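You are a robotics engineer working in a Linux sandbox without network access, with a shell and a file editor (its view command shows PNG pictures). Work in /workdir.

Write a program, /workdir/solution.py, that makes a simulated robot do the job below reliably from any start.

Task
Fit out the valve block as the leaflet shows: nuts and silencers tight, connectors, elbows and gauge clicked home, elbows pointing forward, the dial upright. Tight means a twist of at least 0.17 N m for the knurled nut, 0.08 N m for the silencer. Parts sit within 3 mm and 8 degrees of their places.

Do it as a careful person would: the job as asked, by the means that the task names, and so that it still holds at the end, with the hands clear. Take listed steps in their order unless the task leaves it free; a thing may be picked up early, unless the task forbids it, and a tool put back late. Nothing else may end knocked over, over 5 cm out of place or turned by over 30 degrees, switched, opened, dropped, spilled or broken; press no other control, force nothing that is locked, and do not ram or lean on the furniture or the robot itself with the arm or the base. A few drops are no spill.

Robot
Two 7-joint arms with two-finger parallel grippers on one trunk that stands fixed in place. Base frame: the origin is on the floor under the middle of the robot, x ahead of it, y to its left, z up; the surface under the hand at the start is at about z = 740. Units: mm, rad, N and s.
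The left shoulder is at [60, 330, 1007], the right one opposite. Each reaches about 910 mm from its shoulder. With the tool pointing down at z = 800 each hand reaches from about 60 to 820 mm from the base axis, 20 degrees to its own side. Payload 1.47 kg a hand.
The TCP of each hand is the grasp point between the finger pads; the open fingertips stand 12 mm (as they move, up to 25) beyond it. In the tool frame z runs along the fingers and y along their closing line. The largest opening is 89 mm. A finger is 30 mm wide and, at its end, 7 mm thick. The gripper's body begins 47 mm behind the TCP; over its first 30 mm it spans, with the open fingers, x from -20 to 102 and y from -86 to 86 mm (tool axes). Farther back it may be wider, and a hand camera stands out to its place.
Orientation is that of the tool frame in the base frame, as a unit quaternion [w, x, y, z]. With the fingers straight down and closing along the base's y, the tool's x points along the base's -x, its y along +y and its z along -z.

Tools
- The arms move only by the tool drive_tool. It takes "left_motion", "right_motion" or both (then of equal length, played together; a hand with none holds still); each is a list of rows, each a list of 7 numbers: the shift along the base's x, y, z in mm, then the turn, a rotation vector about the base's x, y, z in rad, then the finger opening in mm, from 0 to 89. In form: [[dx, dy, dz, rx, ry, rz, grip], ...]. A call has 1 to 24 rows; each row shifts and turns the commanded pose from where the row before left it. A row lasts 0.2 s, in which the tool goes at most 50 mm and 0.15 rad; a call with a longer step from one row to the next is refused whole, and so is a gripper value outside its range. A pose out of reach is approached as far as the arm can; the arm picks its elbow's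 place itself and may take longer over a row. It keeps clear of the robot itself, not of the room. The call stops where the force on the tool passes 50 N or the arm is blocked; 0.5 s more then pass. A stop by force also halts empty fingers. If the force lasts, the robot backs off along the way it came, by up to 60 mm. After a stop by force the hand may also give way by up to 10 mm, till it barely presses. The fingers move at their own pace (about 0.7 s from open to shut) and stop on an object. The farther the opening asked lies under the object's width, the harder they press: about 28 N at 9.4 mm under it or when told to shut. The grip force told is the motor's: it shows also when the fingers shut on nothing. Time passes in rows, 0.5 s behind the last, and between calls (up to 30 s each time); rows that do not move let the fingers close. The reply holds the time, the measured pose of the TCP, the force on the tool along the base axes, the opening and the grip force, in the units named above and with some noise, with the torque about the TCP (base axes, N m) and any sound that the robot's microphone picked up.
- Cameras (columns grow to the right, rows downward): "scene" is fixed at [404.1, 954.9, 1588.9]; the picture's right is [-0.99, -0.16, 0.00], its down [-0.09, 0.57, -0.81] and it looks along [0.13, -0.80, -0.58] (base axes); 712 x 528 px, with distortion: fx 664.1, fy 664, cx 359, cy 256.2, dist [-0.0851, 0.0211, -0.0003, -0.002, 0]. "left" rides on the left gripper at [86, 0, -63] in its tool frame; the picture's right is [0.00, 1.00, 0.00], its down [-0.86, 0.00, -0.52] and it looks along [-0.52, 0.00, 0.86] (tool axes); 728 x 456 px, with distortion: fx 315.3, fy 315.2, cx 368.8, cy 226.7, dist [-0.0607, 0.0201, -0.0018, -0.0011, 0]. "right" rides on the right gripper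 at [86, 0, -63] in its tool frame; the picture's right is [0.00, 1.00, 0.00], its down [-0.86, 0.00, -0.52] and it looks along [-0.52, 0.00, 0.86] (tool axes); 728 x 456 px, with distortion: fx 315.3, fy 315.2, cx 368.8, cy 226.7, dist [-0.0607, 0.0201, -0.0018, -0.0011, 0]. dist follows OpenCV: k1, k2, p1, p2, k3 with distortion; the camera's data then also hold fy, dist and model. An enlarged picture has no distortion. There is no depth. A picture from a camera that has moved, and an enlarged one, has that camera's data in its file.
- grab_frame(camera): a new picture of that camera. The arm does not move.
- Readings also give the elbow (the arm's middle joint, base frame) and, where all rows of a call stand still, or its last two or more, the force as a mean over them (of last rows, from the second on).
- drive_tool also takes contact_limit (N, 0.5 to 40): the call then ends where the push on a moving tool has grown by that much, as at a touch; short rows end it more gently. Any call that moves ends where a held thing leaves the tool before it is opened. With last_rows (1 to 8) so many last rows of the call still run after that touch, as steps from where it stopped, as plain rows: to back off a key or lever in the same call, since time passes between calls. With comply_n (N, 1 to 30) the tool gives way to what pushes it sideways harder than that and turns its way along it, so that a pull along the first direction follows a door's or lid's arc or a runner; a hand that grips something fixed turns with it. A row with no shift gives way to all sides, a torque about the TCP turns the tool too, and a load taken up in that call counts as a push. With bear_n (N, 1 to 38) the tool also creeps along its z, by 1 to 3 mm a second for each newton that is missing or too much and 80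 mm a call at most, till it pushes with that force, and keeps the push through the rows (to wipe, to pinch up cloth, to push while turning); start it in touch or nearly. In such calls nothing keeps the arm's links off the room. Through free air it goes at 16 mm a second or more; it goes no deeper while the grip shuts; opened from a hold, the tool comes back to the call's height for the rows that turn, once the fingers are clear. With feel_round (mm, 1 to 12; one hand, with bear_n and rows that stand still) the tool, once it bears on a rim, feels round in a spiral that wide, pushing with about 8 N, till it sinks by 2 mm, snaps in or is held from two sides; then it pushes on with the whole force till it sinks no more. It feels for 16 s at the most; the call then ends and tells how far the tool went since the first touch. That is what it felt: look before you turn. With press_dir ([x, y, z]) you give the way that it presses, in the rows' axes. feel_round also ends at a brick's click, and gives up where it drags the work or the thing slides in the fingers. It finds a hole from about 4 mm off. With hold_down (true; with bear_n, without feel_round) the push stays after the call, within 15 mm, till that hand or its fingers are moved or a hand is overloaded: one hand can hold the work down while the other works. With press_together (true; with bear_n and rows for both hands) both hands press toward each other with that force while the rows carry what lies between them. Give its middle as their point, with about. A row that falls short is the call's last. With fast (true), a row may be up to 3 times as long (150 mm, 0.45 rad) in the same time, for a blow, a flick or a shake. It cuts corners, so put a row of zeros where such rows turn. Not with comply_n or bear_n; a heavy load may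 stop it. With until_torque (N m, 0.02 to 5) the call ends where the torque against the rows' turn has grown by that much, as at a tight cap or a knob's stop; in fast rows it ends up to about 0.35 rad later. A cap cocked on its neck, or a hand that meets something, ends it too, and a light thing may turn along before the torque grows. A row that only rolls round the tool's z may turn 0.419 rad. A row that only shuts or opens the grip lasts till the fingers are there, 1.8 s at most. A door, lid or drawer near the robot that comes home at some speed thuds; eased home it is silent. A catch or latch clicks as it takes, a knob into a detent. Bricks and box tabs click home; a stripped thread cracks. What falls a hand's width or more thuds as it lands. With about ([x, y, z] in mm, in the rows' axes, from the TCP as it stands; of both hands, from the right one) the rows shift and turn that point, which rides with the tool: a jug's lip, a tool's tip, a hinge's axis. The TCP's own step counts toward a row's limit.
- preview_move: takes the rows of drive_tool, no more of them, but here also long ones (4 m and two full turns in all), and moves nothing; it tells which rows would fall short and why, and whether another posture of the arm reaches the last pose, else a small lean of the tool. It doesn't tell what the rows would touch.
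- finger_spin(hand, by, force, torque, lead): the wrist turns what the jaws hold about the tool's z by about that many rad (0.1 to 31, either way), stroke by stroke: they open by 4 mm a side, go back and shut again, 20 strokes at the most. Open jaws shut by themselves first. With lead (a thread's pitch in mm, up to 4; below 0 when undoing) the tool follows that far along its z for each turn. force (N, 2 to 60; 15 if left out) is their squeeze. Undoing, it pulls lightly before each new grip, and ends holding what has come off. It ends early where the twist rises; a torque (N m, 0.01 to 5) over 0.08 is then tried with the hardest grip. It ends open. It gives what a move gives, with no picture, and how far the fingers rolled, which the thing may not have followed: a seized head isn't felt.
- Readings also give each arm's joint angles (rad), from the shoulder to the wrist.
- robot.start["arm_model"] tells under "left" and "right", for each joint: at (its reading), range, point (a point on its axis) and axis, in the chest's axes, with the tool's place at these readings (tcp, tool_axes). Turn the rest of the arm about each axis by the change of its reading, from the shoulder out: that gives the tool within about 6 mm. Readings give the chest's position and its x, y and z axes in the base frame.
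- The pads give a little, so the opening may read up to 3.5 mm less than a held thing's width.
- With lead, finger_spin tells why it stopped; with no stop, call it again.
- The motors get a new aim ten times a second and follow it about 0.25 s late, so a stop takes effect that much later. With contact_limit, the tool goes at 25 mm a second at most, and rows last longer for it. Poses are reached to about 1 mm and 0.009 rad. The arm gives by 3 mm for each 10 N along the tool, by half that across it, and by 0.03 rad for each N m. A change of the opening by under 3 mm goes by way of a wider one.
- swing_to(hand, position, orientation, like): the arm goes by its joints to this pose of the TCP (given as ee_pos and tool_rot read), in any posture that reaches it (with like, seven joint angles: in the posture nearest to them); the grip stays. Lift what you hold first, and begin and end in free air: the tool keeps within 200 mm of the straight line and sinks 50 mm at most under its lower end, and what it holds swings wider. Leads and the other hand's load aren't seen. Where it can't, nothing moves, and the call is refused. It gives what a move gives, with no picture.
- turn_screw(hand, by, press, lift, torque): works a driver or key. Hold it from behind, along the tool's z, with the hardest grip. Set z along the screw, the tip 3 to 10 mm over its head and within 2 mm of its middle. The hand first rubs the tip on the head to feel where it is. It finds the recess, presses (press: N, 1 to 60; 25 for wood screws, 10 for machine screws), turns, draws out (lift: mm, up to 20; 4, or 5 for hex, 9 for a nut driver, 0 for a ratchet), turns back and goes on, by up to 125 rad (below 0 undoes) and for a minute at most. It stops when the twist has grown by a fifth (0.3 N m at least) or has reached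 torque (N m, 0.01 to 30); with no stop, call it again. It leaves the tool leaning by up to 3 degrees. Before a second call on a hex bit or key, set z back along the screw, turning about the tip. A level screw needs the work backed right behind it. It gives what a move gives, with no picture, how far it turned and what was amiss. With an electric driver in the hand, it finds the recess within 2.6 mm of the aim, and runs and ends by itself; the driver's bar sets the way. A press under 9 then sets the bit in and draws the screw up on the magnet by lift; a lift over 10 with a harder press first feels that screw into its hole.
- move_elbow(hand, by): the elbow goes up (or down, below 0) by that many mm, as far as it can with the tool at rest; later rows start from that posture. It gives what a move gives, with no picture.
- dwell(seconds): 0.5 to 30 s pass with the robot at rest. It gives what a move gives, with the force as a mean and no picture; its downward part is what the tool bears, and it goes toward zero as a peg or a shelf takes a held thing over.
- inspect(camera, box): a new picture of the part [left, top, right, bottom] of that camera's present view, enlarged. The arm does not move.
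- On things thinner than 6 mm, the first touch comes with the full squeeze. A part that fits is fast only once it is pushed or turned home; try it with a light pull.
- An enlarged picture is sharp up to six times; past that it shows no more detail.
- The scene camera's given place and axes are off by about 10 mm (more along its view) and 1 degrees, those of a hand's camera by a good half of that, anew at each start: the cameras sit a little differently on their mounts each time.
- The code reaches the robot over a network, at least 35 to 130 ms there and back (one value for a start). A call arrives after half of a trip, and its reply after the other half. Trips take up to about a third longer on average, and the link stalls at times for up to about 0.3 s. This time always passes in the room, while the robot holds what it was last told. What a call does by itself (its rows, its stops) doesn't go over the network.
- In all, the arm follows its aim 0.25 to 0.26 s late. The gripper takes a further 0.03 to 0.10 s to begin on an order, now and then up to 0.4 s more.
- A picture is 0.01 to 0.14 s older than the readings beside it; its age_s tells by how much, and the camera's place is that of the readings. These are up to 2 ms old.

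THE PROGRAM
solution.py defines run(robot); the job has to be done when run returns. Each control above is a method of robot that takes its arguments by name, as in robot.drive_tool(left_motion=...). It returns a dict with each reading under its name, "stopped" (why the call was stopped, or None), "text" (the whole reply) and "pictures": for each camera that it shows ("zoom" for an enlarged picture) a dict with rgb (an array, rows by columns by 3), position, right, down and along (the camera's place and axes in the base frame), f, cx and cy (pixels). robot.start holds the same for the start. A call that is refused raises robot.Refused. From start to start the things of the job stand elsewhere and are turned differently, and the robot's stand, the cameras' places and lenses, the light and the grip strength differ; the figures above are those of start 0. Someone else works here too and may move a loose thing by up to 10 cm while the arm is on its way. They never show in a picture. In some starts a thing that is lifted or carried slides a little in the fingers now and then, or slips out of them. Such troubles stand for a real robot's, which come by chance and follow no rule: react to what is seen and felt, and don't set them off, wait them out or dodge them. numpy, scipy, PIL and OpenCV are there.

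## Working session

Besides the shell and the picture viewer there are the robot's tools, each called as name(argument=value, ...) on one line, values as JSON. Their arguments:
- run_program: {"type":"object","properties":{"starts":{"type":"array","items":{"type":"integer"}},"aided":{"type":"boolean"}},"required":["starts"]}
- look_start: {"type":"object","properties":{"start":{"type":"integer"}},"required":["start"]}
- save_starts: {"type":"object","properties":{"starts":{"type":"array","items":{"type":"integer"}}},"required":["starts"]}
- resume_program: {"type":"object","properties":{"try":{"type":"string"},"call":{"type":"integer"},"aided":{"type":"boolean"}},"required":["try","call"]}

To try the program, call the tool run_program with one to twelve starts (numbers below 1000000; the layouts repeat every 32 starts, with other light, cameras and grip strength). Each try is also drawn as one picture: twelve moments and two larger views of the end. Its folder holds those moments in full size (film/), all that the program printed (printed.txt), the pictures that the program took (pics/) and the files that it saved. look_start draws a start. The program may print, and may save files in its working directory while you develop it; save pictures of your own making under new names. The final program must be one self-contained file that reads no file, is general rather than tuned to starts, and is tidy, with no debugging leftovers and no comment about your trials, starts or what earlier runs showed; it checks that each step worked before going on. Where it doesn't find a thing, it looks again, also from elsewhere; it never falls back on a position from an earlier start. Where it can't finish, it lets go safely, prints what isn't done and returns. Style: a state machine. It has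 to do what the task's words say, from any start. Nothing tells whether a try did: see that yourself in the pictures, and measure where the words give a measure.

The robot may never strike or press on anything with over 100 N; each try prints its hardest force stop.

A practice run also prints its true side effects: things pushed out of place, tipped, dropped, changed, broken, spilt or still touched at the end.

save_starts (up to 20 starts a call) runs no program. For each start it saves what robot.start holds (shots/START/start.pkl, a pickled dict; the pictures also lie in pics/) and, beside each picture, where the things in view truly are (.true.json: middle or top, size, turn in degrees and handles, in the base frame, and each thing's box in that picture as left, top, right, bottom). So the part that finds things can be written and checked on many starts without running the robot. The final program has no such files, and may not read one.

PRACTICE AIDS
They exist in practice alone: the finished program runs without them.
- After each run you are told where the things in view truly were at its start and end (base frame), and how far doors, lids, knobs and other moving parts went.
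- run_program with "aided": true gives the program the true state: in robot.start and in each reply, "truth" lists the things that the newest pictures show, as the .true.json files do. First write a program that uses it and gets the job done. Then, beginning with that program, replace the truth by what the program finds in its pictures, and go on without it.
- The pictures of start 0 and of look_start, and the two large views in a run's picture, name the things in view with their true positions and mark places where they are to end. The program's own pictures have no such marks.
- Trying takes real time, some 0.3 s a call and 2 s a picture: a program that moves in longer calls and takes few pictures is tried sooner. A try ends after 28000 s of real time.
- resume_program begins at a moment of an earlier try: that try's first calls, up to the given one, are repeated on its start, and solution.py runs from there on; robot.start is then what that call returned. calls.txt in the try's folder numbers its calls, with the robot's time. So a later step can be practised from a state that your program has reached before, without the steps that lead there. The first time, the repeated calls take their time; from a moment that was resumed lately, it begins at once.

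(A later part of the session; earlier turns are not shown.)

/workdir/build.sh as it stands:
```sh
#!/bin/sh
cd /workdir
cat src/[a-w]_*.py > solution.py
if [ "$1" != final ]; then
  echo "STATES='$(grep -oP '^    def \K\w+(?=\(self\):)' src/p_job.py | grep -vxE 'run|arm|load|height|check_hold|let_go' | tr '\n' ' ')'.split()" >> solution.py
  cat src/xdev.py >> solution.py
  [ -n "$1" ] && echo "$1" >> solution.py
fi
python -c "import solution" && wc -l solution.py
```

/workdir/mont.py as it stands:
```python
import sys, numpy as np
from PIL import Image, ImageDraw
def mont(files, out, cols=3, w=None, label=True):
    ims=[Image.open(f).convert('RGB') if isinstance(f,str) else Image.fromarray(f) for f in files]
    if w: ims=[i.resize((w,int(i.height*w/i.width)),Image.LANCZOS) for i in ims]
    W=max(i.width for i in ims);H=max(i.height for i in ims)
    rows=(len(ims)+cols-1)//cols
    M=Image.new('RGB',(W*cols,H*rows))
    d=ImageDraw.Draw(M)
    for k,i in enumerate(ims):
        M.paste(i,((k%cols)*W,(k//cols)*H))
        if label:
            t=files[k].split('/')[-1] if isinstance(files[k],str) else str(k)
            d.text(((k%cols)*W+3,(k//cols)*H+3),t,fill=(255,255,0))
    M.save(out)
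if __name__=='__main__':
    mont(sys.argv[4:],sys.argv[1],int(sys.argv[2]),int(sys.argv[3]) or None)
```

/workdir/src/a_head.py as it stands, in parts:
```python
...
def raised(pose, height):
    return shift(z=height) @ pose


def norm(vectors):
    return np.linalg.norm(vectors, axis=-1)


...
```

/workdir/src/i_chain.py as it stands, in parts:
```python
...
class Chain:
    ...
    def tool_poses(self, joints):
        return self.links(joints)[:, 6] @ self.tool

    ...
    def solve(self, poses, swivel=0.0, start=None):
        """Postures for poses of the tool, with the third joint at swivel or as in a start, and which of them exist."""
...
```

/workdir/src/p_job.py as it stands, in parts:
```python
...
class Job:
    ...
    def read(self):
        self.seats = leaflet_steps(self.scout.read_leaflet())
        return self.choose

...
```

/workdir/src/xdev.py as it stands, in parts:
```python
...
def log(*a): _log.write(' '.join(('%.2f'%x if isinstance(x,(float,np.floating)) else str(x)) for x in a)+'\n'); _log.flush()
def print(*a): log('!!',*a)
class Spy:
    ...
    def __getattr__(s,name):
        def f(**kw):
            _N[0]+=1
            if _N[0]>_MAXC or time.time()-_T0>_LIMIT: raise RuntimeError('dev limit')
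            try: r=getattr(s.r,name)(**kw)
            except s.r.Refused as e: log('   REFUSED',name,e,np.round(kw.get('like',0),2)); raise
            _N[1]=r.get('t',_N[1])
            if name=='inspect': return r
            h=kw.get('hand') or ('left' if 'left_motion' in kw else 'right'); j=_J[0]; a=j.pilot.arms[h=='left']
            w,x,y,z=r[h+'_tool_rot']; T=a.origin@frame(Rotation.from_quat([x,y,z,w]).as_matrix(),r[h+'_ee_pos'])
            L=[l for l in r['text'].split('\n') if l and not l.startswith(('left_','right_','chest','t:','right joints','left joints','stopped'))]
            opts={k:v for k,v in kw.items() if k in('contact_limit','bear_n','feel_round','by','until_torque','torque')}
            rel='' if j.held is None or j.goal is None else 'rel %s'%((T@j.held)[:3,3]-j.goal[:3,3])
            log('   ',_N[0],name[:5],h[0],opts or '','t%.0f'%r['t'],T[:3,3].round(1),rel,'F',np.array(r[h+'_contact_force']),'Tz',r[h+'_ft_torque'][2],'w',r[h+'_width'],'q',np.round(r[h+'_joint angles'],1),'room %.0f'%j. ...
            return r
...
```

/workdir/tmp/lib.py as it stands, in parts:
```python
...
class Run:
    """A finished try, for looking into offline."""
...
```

```bash
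cd /workdir && cat > tmp/t8.py <<'E'
exec(open('tmp/lib.py').read())
r=Run('018_start2'); a=r.p.arms[0]
rng=np.random.default_rng(0); bad=0
for q in [[0.8,0.2,0.5,1.9,0.3,1.0,-2.0],[0.3,0.4,-0.6,1.5,-0.4,1.2,1.0],[1.0,0.5,0.9,1.5,0.6,1.3,2.5]]:
    q=np.array(q); P=a.chain.tool_poses(q[None])
    for d in (0,10,-25):
        j,f=a.chain.solve(raised(P[0],d)[None],0,q); print(q,j[0],f, norm((a.chain.tool_poses(j)[0]-raised(P[0],d))[:3].ravel()))
E
python3 tmp/t8.py; sed -n 60,125p runs/019_start0/log.txt | cut -c1-200
```

```text
[ 0.8  0.2  0.5  1.9  0.3  1.  -2. ] [ 0.8  0.2  0.5  1.9  0.3  1.  -2. ] [ True] 1.7053300391165803e-13
[ 0.8  0.2  0.5  1.9  0.3  1.  -2. ] [ 0.8   0.19  0.5   1.88  0.3   1.03 -1.99] [ True] 3.6397588268089485e-13
[ 0.8  0.2  0.5  1.9  0.3  1.  -2. ] [ 0.8   0.23  0.5   1.94  0.3   0.94 -2.01] [ True] 3.770571830222557e-13
[ 0.3  0.4 -0.6  1.5 -0.4  1.2  1. ] [ 0.3  0.4 -0.6  1.5 -0.4  1.2  1. ] [ True] 2.784771702409515e-13
[ 0.3  0.4 -0.6  1.5 -0.4  1.2  1. ] [ 0.3   0.4  -0.6   1.48 -0.4   1.22  0.99] [ True] 1.6327216828767781e-13
[ 0.3  0.4 -0.6  1.5 -0.4  1.2  1. ] [ 0.3   0.41 -0.6   1.56 -0.41  1.14  1.03] [ True] 3.061117601296354e-13
[1.  0.5 0.9 1.5 0.6 1.3 2.5] [1.  0.5 0.9 1.5 0.6 1.3 2.5] [ True] 5.796920365537121e-13
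[1.  0.5 0.9 1.5 0.6 1.3 2.5] [1.   0.5  0.9  1.48 0.6  1.32 2.52] [ True] 1.969125155990402e-13
[1.  0.5 0.9 1.5 0.6 1.3 2.5] [0.99 0.51 0.9  1.55 0.6  1.25 2.46] [ True] 3.4106131728051144e-13
    51 drive l  t89 [ 95.5 349.1  80.8]  F [-1.  -0.9  0.4] Tz 0.03 w 29.40 q [ 0.1  0.9  0.   1.1  0.3  1.1 -1.2] room 76  
    52 swing l  t90 [ 98.9 336.4  71.8]  F [0.2 0.1 0.7] Tz 0.03 w 29.40 q [ 0.1  0.9  0.   1.2  0.2  0.9 -0.9] room 84  
    53 swing l  t92 [ 98.8 336.3  46.8]  F [0.  0.1 0.1] Tz 0.02 w 29.40 q [-0.2  1.   0.6  1.2 -0.4  0.9 -0.6] room 83  
    pic 54 l eye [141. 284. 126.] at [101. 333.  -7.]
    fit silencer 1 0.88 0.59 [-0.14  0.17 -0.02] [ 0.17  0.55 -0.77]
    55 swing l  t93 [ 99.1 336.1  46.9]  F [-1.3  0.6 -0.3] Tz -0.01 w 29.40 q [-0.3  1.1  0.9  1.1 -0.7  1.  -0.5] room 81  
# grasp the silencer at y = 130 call 55 cpu 27
    56 drive l {'contact_limit': 5} t95 [ 98.9 335.9  14.8]  F [ 0.5 -0.1  0.6] Tz -0.04 w 29.40 q [-0.3  1.2  0.8  1.1 -0.7  0.9 -0.5] room 81  
    57 drive l  t96 [ 99.  336.1  15.1]  F [-0.6 -0.8 -0.4] Tz 0.00 w 18.10 q [-0.3  1.2  0.8  1.1 -0.7  0.9 -0.5] room 81  
# carry the silencer at y = 130 call 57 cpu 27
    58 drive l {'contact_limit': 15} t97 [ 99.4 334.8  22.4] rel [251.75 421.52  -5.1 ] F [0.3 0.  0.1] Tz -0.01 w 18.10 q [-0.3  1.2  0.8  1.1 -0.7  1.  -0.5] room 81  
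    59 drive l  t102 [ 84.1 276.5  39. ] rel [236.18 363.14  11.53] F [ 0.   0.8 -0.8] Tz 0.02 w 18.10 q [-0.2  1.1  0.8  1.1 -0.7  1.  -0.5] room 110  
    60 drive l  t108 [-32.6  36.1  56.7] rel [118.21 122.18  29.18] F [0.5 0.2 0.1] Tz 0.00 w 18.10 q [ 0.1  1.1  0.9  1.1 -0.7  1.  -0.5] room 158  
    61 drive l  t111 [-150.8  -85.9   51.1] rel [-0.84 -0.23 23.62] F [-0.1 -0.1  0. ] Tz -0.02 w 18.10 q [ 0.3  1.1  0.9  1.2 -0.8  1.  -0.4] room 158  
    62 swing l  t112 [-150.2  -85.8   49.8] rel [-0.25 -0.22 22.32] F [-0.2  0.  -0.3] Tz -0.01 w 18.10 q [ 0.3  1.1  0.9  1.2 -0.8  1.  -0.4] room 158  
# aim the silencer at y = 130 call 62 cpu 27
    pic 63 l eye [-147. -153.  130.] at [-150.  -90.    8.]
    fit silencer hand 0.89 0.38 [-0.57 -0.01  0.14] [ 0.01 -0.45 -0.04]
    fit silencer hand 0.89 0.43 [ 5.38  0.16 -5.46] [ 0.03 -7.01  0.47]
    fit fixture 1 1.00 0.12 [ 0.72  0.06 -0.45] [0.02 0.   0.03]
# lower the silencer at y = 130 call 63 cpu 27
    64 swing l  t113 [-149.2  -85.8   37.6] rel [ 0.13  0.04 10.32] F [ 1.3 -0.3 -0.1] Tz -0.03 w 18.10 q [ 0.3  1.2  0.9  1.2 -0.8  1.  -0.4] room 158  
    65 drive l {'contact_limit': 4} t115 [-148.6  -86.4   28. ] rel [ 0.67 -0.49  0.71] F [-0.1  0.3  2.7] Tz 0.00 w 18.10 q [ 0.3  1.2  0.9  1.2 -0.8  1.  -0.4] room 153  
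# release the silencer at y = 130 call 65 cpu 27
    66 drive l  t116 [-149.5  -86.5   25.9]  F [0.4 0.  0.6] Tz 0.00 w 29.30 q [ 0.3  1.2  0.9  1.2 -0.8  1.  -0.4] room 151  
    67 drive l {'contact_limit': 15} t118 [-149.4  -85.7   58.8]  F [ 0.4 -0.4  0.2] Tz 0.00 w 29.30 q [ 0.3  1.1  1.   1.2 -0.8  1.  -0.4] room 158  
    68 swing l  t119 [-149.4  -85.    75.8]  F [-0.9  1.3  0.6] Tz -0.02 w 29.30 q [ 0.3  1.1  1.   1.1 -0.8  1.  -0.4] room 158  
# choose the silencer at y = 130 call 68 cpu 27
# examine the silencer at y = 130 call 68 cpu 27
    69 swing l  t122 [-401.5  537.9  312.6]  F [-0.5  0.5 -0.1] Tz -0.01 w 29.30 q [-0.3 -0.9 -0.   2.4 -0.   1.6 -2.7] room 121  
    70 swing r  t125 [-154.2  -86.8   96.3]  F [-0.2 -0.2  0.3] Tz 0.01 w 89.00 q [ 0.2  0.1  0.1  2.2 -0.   0.8 -2.2] room 93  
    pic 71 r eye [-214.  -37.  156.] at [-149.  -90.    6.]
    72 swing r  t128 [-144.7  -85.7   96.8]  F [-0.1 -0.1 -1.1] Tz -0.02 w 89.00 q [ 0.3  0.2 -0.   2.2  0.   0.8 -0.7] room 98  
    pic 73 r eye [-95. -25. 156.] at [-149.  -90.    6.]
    fit silencer 2 0.90 0.58 [-0.41 -0.16 -0.05] [-0.   -0.01  3.23]
    fit silencer 2 0.90 0.59 [-0.38 -0.14  0.12] [-0.01 -0.01 -2.74]
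    fit silencer 2 0.92 0.59 [-0.01 -0.02  0.08] [-0.22 -0.32  4.14]
    fit silencer 2 0.92 0.60 [ 0.01 -0.03  0.14] [-0.26 -0.28  0.3 ]
  part [-149.03  -90.57    5.5 ] tilt 0 True 0.41 0.90 move right fit 18 (6.0, 6.0) lean [0. 0.] tool [ 0.  0. 39.] goal [ 28. 130.   0.]
# approach the silencer at y = 130 call 73 cpu 29
    74 drive r  t131 [-143.9  -84.4   96.6]  F [-0.6  0.2  0. ] Tz 0.03 w 30.40 q [ 0.3  0.2 -0.   2.2  0.   0.8 -0.7] room 98  
    75 swing r  t132 [-148.5  -91.    73.4]  F [0.3 0.6 0.4] Tz -0.03 w 30.40 q [ 0.2  0.2 -0.   2.2  0.   0.8 -0.7] room 98  
    76 swing r  t133 [-149.3  -90.7   57.8]  F [ 0.2 -0.5  0.2] Tz 0.00 w 30.40 q [-0.2  0.2  0.5  2.2 -0.2  0.7 -0.6] room 72  
    pic 77 r eye [-102.  -29.  117.] at [-149.  -91.    6.]
    fit silencer 1 0.96 0.58 [-0.16 -0.3   0.08] [-0.   -0.    1.33]
    78 swing r  t134 [-149.4  -90.9   57.7]  F [0.1 0.5 0.4] Tz 0.02 w 30.40 q [-0.7  0.4  0.9  2.2 -0.4  0.8 -0.4] room 39  
# grasp the silencer at y = 130 call 78 cpu 29
    79 drive r {'contact_limit': 5} t136 [-149.4  -89.6   30.4]  F [ 0.9 -0.4  1.2] Tz 0.01 w 30.40 q [-0.6  0.4  0.9  2.2 -0.5  0.7 -0.4] room 43  
    80 drive r  t137 [-149.4  -89.6   30.4]  F [ 0.1  0.9 -0.4] Tz 0.01 w 17.90 q [-0.6  0.4  0.9  2.2 -0.5  0.7 -0.4] room 43  
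# carry the silencer at y = 130 call 80 cpu 29
    81 drive r {'contact_limit': 15} t138 [-149.3  -90.3   44.7] rel [-177.95 -221.19    4.54] F [ 0.3  0.6 -0.5] Tz -0.01 w 17.90 q [-0.7  0.4  0.9  2.2 -0.5  0.7 -0.4] room 46  
    82 swing r  t139 [-149.6  -91.2   97.1] rel [-178.24 -222.1    56.94] F [ 0.9 -0.9  0.8] Tz 0.01 w 17.90 q [-0.8  0.2  1.   2.2 -0.3  0.9 -0.5] room 40  
    83 swing r  t142 [ 26.7 121.3 134.9] rel [ 0.43 -8.38 94.8 ] F [-0.3  0.  -0.2] Tz -0.02 w 17.90 q [ 0.4  0.9  0.   0.8 -0.   1.3 -0.6] room 157  
    84 swing r  t144 [ 26.3 121.5  95.4] rel [-2.1  -9.12 55.27] F [-0.3  0.1 -0.4] Tz 0.01 w 17.90 q [ 0.4  1.1  0.   0.7 -0.   1.4 -0.6] room 157  
!! the silencer at y = 130: the right arm does not reach
# recover the silencer at y = 130 call 84 cpu 29
    85 drive r  t146 [ 26.2 121.3  94.3] rel [-2.2  -9.31 54.17] F [-0.4  0.6 -0.2] Tz 0.00 w 17.90 q [ 0.4  1.1  0.   0.7 -0.   1.4 -0.6] room 157  
# carry the silencer at y = 130 call 85 cpu 29
    86 swing r  t147 [ 26.2 121.3  94.4] rel [-2.2  -9.31 54.27] F [-0.4  0.3 -0.4] Tz 0.02 w 17.90 q [ 0.4  1.1  0.   0.7 -0.   1.4 -0.6] room 157  
!! the silencer at y = 130: the right arm does not reach
# recover the silencer at y = 130 call 86 cpu 30
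    87 drive r  t148 [ 26.2 121.3  94.4] rel [-2.2  -9.31 54.27] F [0.2 0.2 0.6] Tz -0.01 w 17.90 q [ 0.4  1.1  0.   0.7 -0.   1.4 -0.6] room 157  
# carry the silencer at y = 130 call 87 cpu 30
    88 swing r  t149 [ 26.2 121.3  94.3] rel [-2.2  -9.31 54.17] F [ 0.1  0.7 -0.4] Tz 0.03 w 17.90 q [ 0.4  1.1  0.   0.7 -0.   1.4 -0.6] room 157  
!! the silencer at y = 130: the right arm does not reach
# recover the silencer at y = 130 call 88 cpu 30
```

```bash
cd /workdir && python3 - <<'E'
s=open('src/xdev.py').read()
s=s.replace("def print(*a): log('!!',*a)","_SB=[0]; _MAXSB=22\ndef print(*a): _SB[0]+=1; log('!!',*a)")
s=s.replace("if _N[0]>_MAXC or","if _N[0]>_MAXC or _SB[0]>_MAXSB or")
open('src/xdev.py','w').write(s)
E
./build.sh "_MAXC=260"
```

```text
2462 solution.py
```

run_program(starts=[0])

```text
start 0: the program ran to its end; ended at 615 s after 260 calls; force stops 0; side effects: none; picture: runs/020_start0/film.png
truly, at the start (base frame, mm): solenoid coil middle [550.0, 242.0, 757.0], turned 46.0 degrees; solenoid coil middle [751.0, -59.0, 757.0], turned -166.0 degrees; solenoid coil middle [550.0, 76.0, 761.0], turned 97.0 degrees; solenoid coil middle [586.0, 0.0, 757.0], turned 10.0 degrees; knurled nut middle [594.0, -444.0, 750.0], turned -141.0 degrees; coil connector middle [596.0, -253.0, 754.0], turned 47.0 degrees; blue elbow middle [447.0, 88.0, 747.0], turned -148.0 degrees; knurled nut middle [451.0, -415.0, 746.0], turned 151.0 degrees; coil connector middle [513.0, -442.0, 758.0], turned -109.0 degrees; red elbow middle [456.0, -313.0, 747.0], turned -25.0 degrees; knurled nut middle [754.0, -494.0, 746.0], turned -137.0 degrees; coil connector middle [829.0, -420.0, 754.0], turned 65.0 degrees; blue elbow middle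 [734.0, 88.0, 754.0], turned 0.0 degrees; knurled nut middle [615.0, -508.0, 746.0], turned -115.0 degrees; coil connector middle [484.0, -505.0, 754.0], turned -135.0 degrees; red elbow middle [451.0, -259.0, 747.0], turned -93.0 degrees
truly, at the end (base frame, mm): solenoid coil middle [685.0, -59.0, 787.0], turned -90.0 degrees; solenoid coil middle [751.0, -59.0, 757.0], turned -166.0 degrees; solenoid coil middle [685.0, -113.0, 787.0], turned -90.0 degrees; solenoid coil middle [684.0, -167.0, 787.0], turned -90.0 degrees; knurled nut middle [594.0, -444.0, 750.0], turned -141.0 degrees; coil connector middle [596.0, -253.0, 754.0], turned 47.0 degrees; blue elbow middle [447.0, 88.0, 747.0], turned -148.0 degrees; knurled nut middle [451.0, -415.0, 746.0], turned 151.0 degrees; coil connector middle [513.0, -442.0, 758.0], turned -109.0 degrees; red elbow middle [456.0, -313.0, 747.0], turned -25.0 degrees; knurled nut middle [754.0, -494.0, 746.0], turned -137.0 degrees; coil connector middle [829.0, -420.0, 754.0], turned 65.0 degrees; blue elbow middle [734.0, 88.0, 754.0], turned 0.0 degrees; knurled nut middle [615.0, -508.0, 746.0], turned -115.0 degrees; coil connector middle [484.0, -505.0, 754.0], turned -135.0 degrees; red elbow middle [451.0, -259.0, 747.0], turned -93.0 degrees
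note(self.robot.swing_to(hand=self.hand, position=told[:3, 3].tolist(),
                        ~~~~~~~~~~~~~~~~~~~^^^^^^^^^^^^^^^^^^^^^^^^^^^^^^^^^^^^^^^^^^^^^^^
                                            orientation=[w, x, y, z], like=joints.tolist()))
                                            ^^^^^^^^^^^^^^^^^^^^^^^^^^^^^^^^^^^^^^^^^^^^^^^
  File "solution.py", line 2414, in f
    if _N[0]>_MAXC or _SB[0]>_MAXSB or time.time()-_T0>_LIMIT: raise RuntimeError('dev limit')
                                                               ^^^^^^^^^^^^^^^^^^^^^^^^^^^^^^^
RuntimeError: dev limit

t 615 cpu 45 calls 261 effort {} left ['coil at y = -81', 'nut at y = 81', 'nut at y = 27', 'nut at y = -27', 'nut at y = -81', 'connector at y = 81', 'connector at y = 27', 'connector at y = -27', 'connector at y = -81', 'blue elbow at y = 81', 'red elbow at y = 27', 'blue elbow at y = -27', 'red elbow at y = -81', 'gauge at y = 130']
```

```bash
cd /workdir; grep -c '!!' runs/020_start0/log.txt; grep -n '!!\|REFUSED' runs/020_start0/log.txt | head; grep -oP 'room -?\d+' runs/020_start0/log.txt | sort -k2 -n | uniq -c | head -5; sed -n 1,140p runs/020_start0/log.txt | cut -c1-170; cat tmp/sb.sh
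```

```text
0
      1 room 46
      1 room 48
      1 room 54
      1 room 59
      3 room 68
# survey None call 0 cpu 1
    1 swing l  t3 [-394.7  539.9  311.5]  F [-0.8 -1.2  1.5] Tz -0.01 w 88.70 q [-0.3 -0.9 -0.   2.4 -0.   1.6 -2.7] room 122  
    2 swing r  t4 [-113.   -12.5  159.4]  F [ 0.  -0.1 -0.4] Tz 0.03 w 89.00 q [ 0.3  0.2  0.   1.9 -0.   1.  -2.6] room 116  
    pic 3 r eye [-199.    0.  223.] at [-65. -20.   0.]
    4 swing r  t7 [-70.6 -60.6 161.5]  F [-0.6  0.3  0.3] Tz -0.01 w 89.00 q [ 0.1  0.2 -0.   2.   0.7  1.  -1.7] room 83  
    pic 5 r eye [-64. -19. 260.] at [-65. -20.   0.]
    6 swing r  t11 [-60.8 -20.5 166.4]  F [ 0.3 -0.4 -0.5] Tz 0.00 w 89.00 q [ 0.3  0.2  0.   2.  -0.2  0.7  0.6] room 114  
    pic 7 r eye [  4. -30. 250.] at [-65. -20.   0.]
    8 swing r  t13 [-63.4 -23.8 167.1]  F [-0.5  0.2  0. ] Tz 0.02 w 89.00 q [ 0.4  0.3 -0.   1.7 -0.3  1.1  1.7] room 102  
    pic 9 r eye [-39. -85. 250.] at [-65. -20.   0.]
    10 swing r  t15 [-210.4  -94.3  211.8]  F [0.6 0.  0. ] Tz -0.01 w 89.00 q [ 0.3 -0.6  0.   2.7 -0.4  0.6  0.8] room 46  
    pic 11 r eye [-170. -100.  311.] at [-170. -100.  -30.]
    12 swing r  t17 [-69.4 -93.6 211.8]  F [ 0.7 -0.4  1. ] Tz 0.01 w 89.00 q [ 0.2 -0.1 -0.   2.3 -0.4  0.5  0.7] room 82  
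    pic 13 r eye [ -30. -100.  311.] at [ -30. -100.  -30.]
    14 swing r  t19 [ 70.5 -93.9 171.8]  F [-1.  -0.7  0.6] Tz -0.03 w 89.00 q [ 0.2  0.4 -0.   1.8 -0.3  0.5  0.6] room 106  
    pic 15 r eye [ 111. -100.  270.] at [ 110. -100.  -30.]
    16 swing r  t21 [  70.1 -282.9  171.7]  F [ 0.7 -0.6  0.1] Tz 0.01 w 89.00 q [-0.1  0.4  0.   1.8 -0.   0.4  0. ] room 48  
    pic 17 r eye [ 110. -289.  270.] at [ 110. -290.  -30.]
    18 swing r  t24 [ -69.9 -284.1  211.8]  F [ 0.3  0.4 -0.9] Tz 0.01 w 89.00 q [-0.2 -0.1  0.   2.3  0.   0.4 -0.1] room 54  
    pic 19 r eye [ -29. -290.  310.] at [ -30. -290.  -30.]
    20 swing r  t25 [-210.1 -283.5  211.1]  F [ 0.3  0.4 -1.1] Tz -0.02 w 89.00 q [-0.2 -0.6 -0.   2.7  0.1  0.4 -0.2] room 59  
    pic 21 r eye [-170. -290.  310.] at [-170. -290.  -30.]
    22 swing r  t29 [-389.4 -220.   312. ]  F [-0.4 -0.4 -0.5] Tz 0.01 w 89.00 q [-0.1 -0.9 -0.   2.4 -0.   1.6 -2.4] room 71  
    23 swing l  t32 [-113.1   67.8  159.8]  F [-0.1  0.4 -0.3] Tz 0.01 w 88.70 q [ 0.7  0.6  0.   1.3 -0.   1.2 -2.6] room 126  
    pic 24 l eye [-198.   81.  222.] at [-65.  60.   0.]
    25 swing l  t35 [-58.8 100.7 162.1]  F [ 0.1 -0.6 -0.7] Tz -0.01 w 88.70 q [ 0.4  0.6  0.   1.5  0.6  1.  -1.6] room 157  
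    pic 26 l eye [-65.  60. 261.] at [-65.  60.   0.]
    27 swing l  t39 [-60.9  58.8 166.4]  F [0.  0.1 0.1] Tz 0.00 w 88.70 q [ 0.7  0.6 -0.   1.4 -0.2  0.9  0.6] room 145  
    pic 28 l eye [  4.  49. 250.] at [-65.  60.   0.]
    29 swing l  t42 [-55.8 122.5 141.5]  F [-0.4 -0.7 -0.1] Tz -0.01 w 88.70 q [ 0.7  0.8 -0.   1.  -0.2  1.5  2.1] room 93  
    pic 30 l eye [-46. 188. 225.] at [-65.  60.   0.]
    31 swing l  t44 [-210.4  105.9  211.7]  F [-0.1 -0.1  0. ] Tz 0.04 w 88.70 q [ 0.8 -0.   0.1  2.2 -0.6  0.6  1.1] room 126  
    pic 32 l eye [-169.  100.  310.] at [-170.  100.  -30.]
    33 swing l  t46 [-69.7 105.6 171.7]  F [ 0.2 -0.6  0.8] Tz 0.01 w 88.70 q [ 0.6  0.3  0.   1.9 -0.5  0.5  0.9] room 135  
    pic 34 l eye [-28. 101. 269.] at [-30. 100. -30.]
    35 swing l  t48 [ 70.1 105.8 171.1]  F [0.7 0.2 0.3] Tz -0.02 w 88.70 q [ 0.5  0.7  0.   1.2 -0.3  0.7  0.6] room 147  
    pic 36 l eye [111. 100. 269.] at [110. 100. -30.]
    37 swing l  t49 [ 70.4 306.4 211.5]  F [ 0.2 -0.1 -0.1] Tz 0.00 w 88.70 q [ 0.2  0.4  0.   1.7 -0.1  0.5  0.2] room 157  
    pic 38 l eye [112. 301. 310.] at [110. 300. -30.]
    39 swing l  t51 [-70.4 305.6 212. ]  F [-0.2  0.3  0.5] Tz -0.04 w 88.70 q [ 0.3 -0.   0.   2.2 -0.2  0.4  0.3] room 157  
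    pic 40 l eye [-29. 299. 310.] at [-30. 300. -30.]
    41 swing l  t53 [-210.5  305.5  212.1]  F [ 0.  -0.3 -0.6] Tz 0.01 w 88.70 q [ 0.4 -0.5  0.   2.6 -0.3  0.5  0.5] room 150  
    pic 42 l eye [-169.  299.  310.] at [-170.  300.  -30.]
# read None call 42 cpu 26
    43 swing l  t76 [-401.5  537.6  313.4]  F [-0.3  0.5 -0.9] Tz 0.01 w 88.70 q [-0.3 -0.9 -0.   2.4 -0.   1.6 -2.7] room 122  
    44 swing r  t78 [  3.9 -79.5 163.2]  F [ 0.9 -0.5  0.2] Tz 0.03 w 89.00 q [ 0.2  0.6  0.   1.4 -0.   1.2 -2.8] room 107  
    pic 45 r eye [-73. -66. 222.] at [ 144. -101.    2.]
parts [('coil', [-125.0, 386.0, -16.0], 1.6), ('coil', [-85.0, 146.0, -16.0], 1.48), ('coil', [82.0, 75.0, -16.0], 1.44), ('coil', [-126.0, 215.0, -12.0], 1.28), ('gauge'
colours ['blue elbow', 'red elbow', 'blue elbow', 'red elbow']
# choose None call 45 cpu 27
# examine the silencer at y = 130 call 45 cpu 27
    46 swing r  t81 [-398.4 -221.8  312. ]  F [ 0.3  0.2 -1.3] Tz -0.01 w 89.00 q [-0.1 -0.9 -0.   2.4 -0.   1.6 -2.4] room 68  
    47 swing l  t85 [ 76.6 323.3 118.4]  F [-0.6 -0.7  0.1] Tz -0.03 w 88.70 q [ 0.2  1.   0.1  0.7 -0.   1.4 -2.5] room 115  
    pic 48 l eye [ -2. 289. 178.] at [102. 332.  -8.]
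    49 swing l  t88 [ 94.5 349.   81.4]  F [ 0.3 -0.7 -0.5] Tz 0.01 w 88.70 q [ 0.1  0.9  0.   1.1  0.3  1.1 -1.2] room 76  
    pic 50 l eye [121. 288. 162.] at [102. 332.  -8.]
    fit silencer 2 0.93 0.58 [-0.87  0.42  0.59] [ 0.01 -0.    0.12]
  part [100.86 332.91  -7.12] tilt 0 True 0.98 0.93 move left hole 18 (6.0, 6.0) lean [15. 15.] tool [-3.59 -2.07 38.45] goal [-150.  -90.  -10.]
# approach the silencer at y = 130 call 50 cpu 30
    51 drive l  t92 [ 94.7 348.9  81.8]  F [-0.3  0.7  0.3] Tz 0.01 w 29.80 q [ 0.1  0.9  0.   1.1  0.3  1.1 -1.2] room 76  
    52 swing l  t93 [ 98.  336.1  72.1]  F [-0.2 -0.3 -0.2] Tz 0.02 w 29.80 q [ 0.1  0.9  0.   1.2  0.2  0.9 -0.8] room 86  
    53 swing l  t94 [ 98.6 335.9  46.6]  F [ 0.4 -0.1  0.2] Tz 0.01 w 29.80 q [ 0.1  0.9  0.   1.2  0.2  0.9 -0.8] room 86  
    pic 54 l eye [144. 286. 126.] at [101. 333.  -7.]
    fit silencer 1 0.91 0.59 [-0.03 -0.27 -0.08] [ 0.01  0.   -0.12]
    55 swing l  t95 [ 98.2 335.8  46.1]  F [0.1 0.2 0. ] Tz 0.00 w 29.80 q [ 0.1  0.9  0.   1.2  0.2  0.9 -0.8] room 86  
# grasp the silencer at y = 130 call 55 cpu 30
    56 drive l {'contact_limit': 5} t97 [ 98.3 335.5  15.4]  F [0.5 0.1 0.2] Tz -0.01 w 29.80 q [ 0.1  1.   0.   1.2  0.2  0.8 -0.9] room 86  
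    57 drive l  t98 [ 98.3 335.4  15.5]  F [-0.5 -0.2  0. ] Tz -0.01 w 17.60 q [ 0.1  1.   0.   1.2  0.2  0.8 -0.9] room 86  
# carry the silencer at y = 130 call 57 cpu 30
    58 drive l {'contact_limit': 15} t99 [ 98.  334.2  22.6] rel [250.32 421.27  -5.45] F [-0.2 -0.4 -0.5] Tz -0.04 w 17.60 q [ 0.1  0.9  0.   1.2  0.2  0.8 -0.8] room 86
    59 drive l  t105 [ 83.4 276.4  38.6] rel [235.6  363.29  10.6 ] F [-0.5 -0.7 -0.2] Tz 0.00 w 17.60 q [ 0.2  0.9  0.   1.2  0.2  0.8 -0.8] room 109  
    60 drive l  t110 [-33.   35.1  57.2] rel [117.86 121.45  29.18] F [ 0.2 -1.  -0.5] Tz -0.02 w 17.60 q [ 0.5  0.9  0.2  1.2  0.1  0.9 -0.8] room 158  
    61 drive l  t114 [-150.3  -86.2   51.4] rel [-0.3   0.11 23.43] F [0.8 0.4 0.2] Tz 0.00 w 17.60 q [ 0.7  0.9  0.2  1.2  0.   0.9 -0.8] room 158  
    62 swing l  t114 [-150.4  -86.3   49.7] rel [-0.4   0.02 21.73] F [-0.1 -0.6 -0.4] Tz -0.03 w 17.60 q [ 0.7  0.9  0.2  1.2  0.   0.9 -0.8] room 158  
# aim the silencer at y = 130 call 62 cpu 30
    pic 63 l eye [-148. -154.  130.] at [-150.  -90.    8.]
    fit silencer hand 0.82 0.45 [0.11 0.1  0.03] [ 0.01 -0.35  0.1 ]
    fit silencer hand 0.90 0.46 [ 1.1  -0.02 -0.96] [-0.01 -1.63 -0.11]
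    fit fixture 1 1.00 0.12 [ 0.57 -0.19 -0.33] [0.02 0.   0.01]
# lower the silencer at y = 130 call 63 cpu 30
    64 swing l  t116 [-149.6  -85.7   36.8] rel [ 0.04 -0.84 10.53] F [-0.7 -0.2  0. ] Tz 0.06 w 17.60 q [ 0.7  0.9  0.2  1.2  0.   0.8 -0.8] room 158  
    65 swing l  t116 [-149.5  -85.4   36.2] rel [ 0.08 -0.49  9.92] F [ 0.3 -0.4 -1.2] Tz 0.01 w 17.60 q [ 0.7  0.9  0.2  1.2  0.   0.8 -0.8] room 158  
    66 swing l  t117 [-149.5  -85.4   36.3] rel [ 0.08 -0.49 10.02] F [ 0.2  0.1 -0.7] Tz -0.02 w 17.60 q [ 0.7  0.9  0.2  1.2  0.   0.8 -0.8] room 158  
    67 swing l  t118 [-150.   -84.2   36.1] rel [-0.42  0.71  9.83] F [ 0.4  0.1 -0.3] Tz -0.01 w 17.60 q [ 0.7  0.9  0.2  1.2  0.   0.8 -0.8] room 158  
    68 drive l {'contact_limit': 4} t120 [-149.1  -85.4   28.3] rel [ 0.47 -0.48  2.02] F [-1.   0.8 -0.4] Tz -0.05 w 17.60 q [ 0.7  0.9  0.2  1.2  0.   0.8 -0.8] room 15
    69 drive l {'feel_round': 4, 'bear_n': 9} t129 [-151.4  -84.4   28.1] rel [-0.36 -0.32  1.99] F [ 0.5 -0.3  1.1] Tz -0.01 w 17.60 q [ 0.7  0.9  0.2  1.3  0.   0.7 -0.
# release the silencer at y = 130 call 69 cpu 30
    70 drive l  t130 [-151.4  -84.3   27.9]  F [-0.4 -0.8 -0.4] Tz -0.01 w 29.70 q [ 0.7  0.9  0.2  1.3  0.   0.7 -0.8] room 152  
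    71 drive l {'contact_limit': 15} t132 [-151.4  -84.3   61.8]  F [-0.7 -0.2  0.8] Tz 0.01 w 29.70 q [ 0.7  0.8  0.2  1.3  0.   0.7 -0.8] room 158  
    72 swing l  t133 [-151.9  -84.6   78.1]  F [-0.2  0.2  0. ] Tz 0.01 w 29.70 q [ 0.7  0.8  0.2  1.3  0.   0.8 -0.8] room 158  
# choose the silencer at y = 130 call 72 cpu 31
# examine the silencer at y = 130 call 72 cpu 31
    73 swing l  t136 [-401.7  537.5  312.7]  F [-0.4 -0.7  0.1] Tz 0.01 w 29.70 q [-0.3 -0.9 -0.   2.4 -0.   1.6 -2.7] room 121  
    74 swing r  t138 [-156.5  -86.    97.6]  F [ 0.2 -0.3  0.3] Tz 0.02 w 89.00 q [ 0.2  0.1  0.   2.2 -0.   0.8 -2.2] room 93  
    pic 75 r eye [-217.  -37.  157.] at [-150.  -90.    7.]
    76 swing r  t141 [-147.1  -84.9   98. ]  F [ 0.5 -0.3 -0.4] Tz -0.01 w 89.00 q [ 0.3  0.1 -0.   2.2  0.   0.8 -0.7] room 97  
    pic 77 r eye [-98. -25. 157.] at [-150.  -90.    7.]
    fit silencer 2 0.81 0.58 [ 0.29  0.39 -0.51] [-0.    0.02  2.58]
    fit silencer 2 0.91 0.59 [-0.54  0.18  0.32] [-0.   -0.01  3.55]
    fit silencer 2 0.95 0.59 [ 0.   -0.1  -0.66] [0.62 2.18 4.05]
    fit silencer 2 0.95 0.59 [-0.   -0.03  0.14] [-0.44 -0.26  2.02]
  part [-150.14  -89.83    5.71] tilt 0 True 0.38 0.91 move right fit 18 (6.0, 6.0) lean [0. 0.] tool [ 2.5   4.33 39.  ] goal [ 28. 130.   0.]
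# approach the silencer at y = 130 call 77 cpu 33
    78 drive r  t144 [-147.   -84.9   98. ]  F [-0.5 -0.3  0.2] Tz 0.00 w 30.40 q [ 0.3  0.1 -0.   2.2  0.   0.8 -0.7] room 97  
    79 swing r  t146 [-152.8  -93.    74.2]  F [ 0.8 -0.5  0.1] Tz 0.00 w 30.40 q [ 0.3  0.2 -0.   2.2  0.   0.8 -0.7] room 97  
    80 swing r  t147 [-153.1  -93.7   58. ]  F [-0.3 -0.6 -0.4] Tz -0.03 w 30.40 q [ 0.2  0.2 -0.   2.2  0.   0.7 -0.7] room 99  
    pic 81 r eye [-103.  -34.  117.] at [-150.  -90.    6.]
    fit silencer 1 0.95 0.58 [ 0.12 -0.07 -0.05] [-0.01  0.    0.76]
    82 swing r  t148 [-153.1  -93.8   58. ]  F [-0.5 -0.1  0.1] Tz 0.04 w 30.40 q [ 0.2  0.2 -0.   2.2  0.   0.7 -0.7] room 99  
# grasp the silencer at y = 130 call 82 cpu 33
    83 drive r {'contact_limit': 5} t150 [-153.6  -92.7   29.7]  F [ 0.  -0.5  0.4] Tz 0.03 w 30.40 q [ 0.2  0.3 -0.   2.3  0.   0.6 -0.7] room 104  
    84 drive r  t150 [-153.5  -92.7   29.7]  F [0.  0.  0.9] Tz 0.04 w 18.10 q [ 0.2  0.3 -0.   2.3  0.   0.6 -0.7] room 104  
# carry the silencer at y = 130 call 84 cpu 33
    85 drive r {'contact_limit': 15} t152 [-153.3  -93.7   44.7] rel [-178.63 -220.25    5.31] F [0.4 0.5 0.2] Tz -0.04 w 18.10 q [ 0.2  0.2 -0.   2.2  0.   0.7 -0.7] roo
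    86 drive r  t157 [-10.1  82.4  59.9] rel [-35.1 -44.4  20.5] F [-0.4 -0.4  0.2] Tz 0.02 w 18.10 q [ 0.4  0.8  0.   1.3 -0.   1.1 -0.4] room 157  
    87 drive r  t159 [ 25.5 125.8  61.3] rel [ 0.71 -1.19 21.93] F [-1.1  0.1  0.5] Tz -0.01 w 18.10 q [ 0.5  1.1  0.   0.8 -0.   1.3 -0.3] room 157  
    88 swing r  t160 [ 25.2 126.7  61.8] rel [ 0.41 -0.29 22.33] F [-0.3 -0.9  0.6] Tz -0.01 w 18.10 q [ 0.5  1.1  0.   0.8 -0.   1.3 -0.3] room 157  
# aim the silencer at y = 130 call 88 cpu 33
    pic 89 r eye [ 81. 181. 121.] at [ 28. 130.  18.]
    fit silencer hand 0.96 0.39 [0.03 0.09 0.04] [-0.06 -0.03  0.04]
    fit silencer hand 0.97 0.44 [ 4.2   0.18 -4.48] [-0.02 -7.67 -0.06]
    fit fixture 1 0.97 0.32 [-0.29  0.74  0.53] [ 0.01 -0.02 -0.  ]
# lower the silencer at y = 130 call 89 cpu 33
    90 swing r  t161 [ 24.6 128.2  50.6] rel [ 0.18  0.42 10.57] F [ 0.4 -0.7 -1. ] Tz 0.01 w 18.10 q [ 0.5  1.1  0.   0.8 -0.   1.3 -0.3] room 157  
    91 swing r  t162 [ 24.6 128.1  50.4] rel [ 0.18  0.32 10.37] F [1.3 0.8 0.3] Tz 0.02 w 18.10 q [ 0.5  1.1  0.   0.8 -0.   1.3 -0.3] room 157  
    92 swing r  t163 [ 24.6 128.1  50.5] rel [ 0.18  0.32 10.47] F [-0.2  1.1 -0.7] Tz 0.00 w 18.10 q [ 0.5  1.1  0.   0.8 -0.   1.3 -0.3] room 157  
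    93 swing r  t164 [ 24.6 128.1  49.3] rel [0.17 0.32 9.27] F [-0.7 -0.7 -0.4] Tz -0.03 w 18.10 q [ 0.5  1.1  0.   0.8 -0.   1.3 -0.3] room 157  
    94 drive r {'contact_limit': 4} t165 [ 25.6 127.9  46.4] rel [1.17 0.13 6.37] F [-0.3 -0.3  0.1] Tz 0.01 w 18.10 q [ 0.5  1.1  0.   0.8 -0.   1.2 -0.3] room 157 STOP 
# screw the silencer at y = 130 call 94 cpu 33
    95 drive r {'bear_n': 5} t169 [ 28.5 135.3  43.4] rel [-0.1   0.4   3.35] F [-3.5 -0.4  6.2] Tz -0.04 w 18.10 q [ 0.6  1.2 -0.3  0.7  0.3  1.3  2.1] room 94  
# tighten the silencer at y = 130 call 95 cpu 33
    96 drive r  t171 [ 28.5 135.3  43.4]  F [1.  0.  0.3] Tz 0.00 w 29.60 q [ 0.6  1.2 -0.3  0.7  0.3  1.3  2.1] room 94  
    97 swing r  t172 [ 27.8 131.7  42. ]  F [ 0.2 -0.5  0.6] Tz 0.00 w 29.60 q [ 0.6  1.2 -0.3  0.7  0.3  1.3  2.1] room 94  
    98 swing r  t172 [ 27.9 130.7  42.1]  F [-0.1  0.8 -0.1] Tz 0.00 w 29.60 q [ 0.6  1.2 -0.3  0.7  0.3  1.3  2.1] room 94  
    99 finge r {'by': 12, 'torque': 0.13} t219 [ 27.8 130.6  40.5]  F [ 0.  -0.8 -0.2] Tz 0.00 w 27.60 q [ 0.5  1.2 -0.2  0.7  0.2  1.3  1.6] room 107  | fingers rolled: 
    100 swing r  t220 [ 27.9 130.8  41.8]  F [ 0.5  0.3 -0.4] Tz -0.01 w 27.60 q [ 0.5  1.1 -0.2  0.7  0.2  1.3  2.2] room 93  
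    101 finge r {'by': 12, 'torque': 0.13} t272 [ 27.2 130.9  40.9]  F [-0.2  0.4  0.6] Tz -0.02 w 27.60 q [ 0.4  1.1  0.1  0.7 -0.1  1.3  0.4] room 154 STOP the twist at
# check the silencer at y = 130 call 101 cpu 33
    102 drive r {'contact_limit': 15} t274 [ 28.3 131.9  67.4]  F [-0.6  0.4  0. ] Tz 0.00 w 27.60 q [ 0.4  1.1  0.1  0.6 -0.1  1.4  0.4] room 154  
    103 swing r  t275 [ 26.1 122.4  84.8]  F [-0.2  0.7  1.2] Tz 0.00 w 27.60 q [ 0.4  1.1  0.1  0.7 -0.1  1.3  0.4] room 155  
#!/bin/sh
# setbacks of runs, repeated lines folded
for d in "$@"; do echo "== $d"; grep -nE '^!!|REFUSED|Error' runs/$d/log.txt | grep -v '!! check' | sed 's/!! the //; s/ at y = /@/' | awk -F: '{k=$2 $3; if(!(k in n)){o[++c]=k; f[k]=$1}; n[k]++} END{for(i=1;i<=c;i++) print f[o[i]], o[i], (n[o[i]]>1? "x" n[o[i]]:"")}' | cut -c1-150 | head -${N:-14}; done
```

```bash
cd /workdir && ./build.sh
```

```text
2461 solution.py
```

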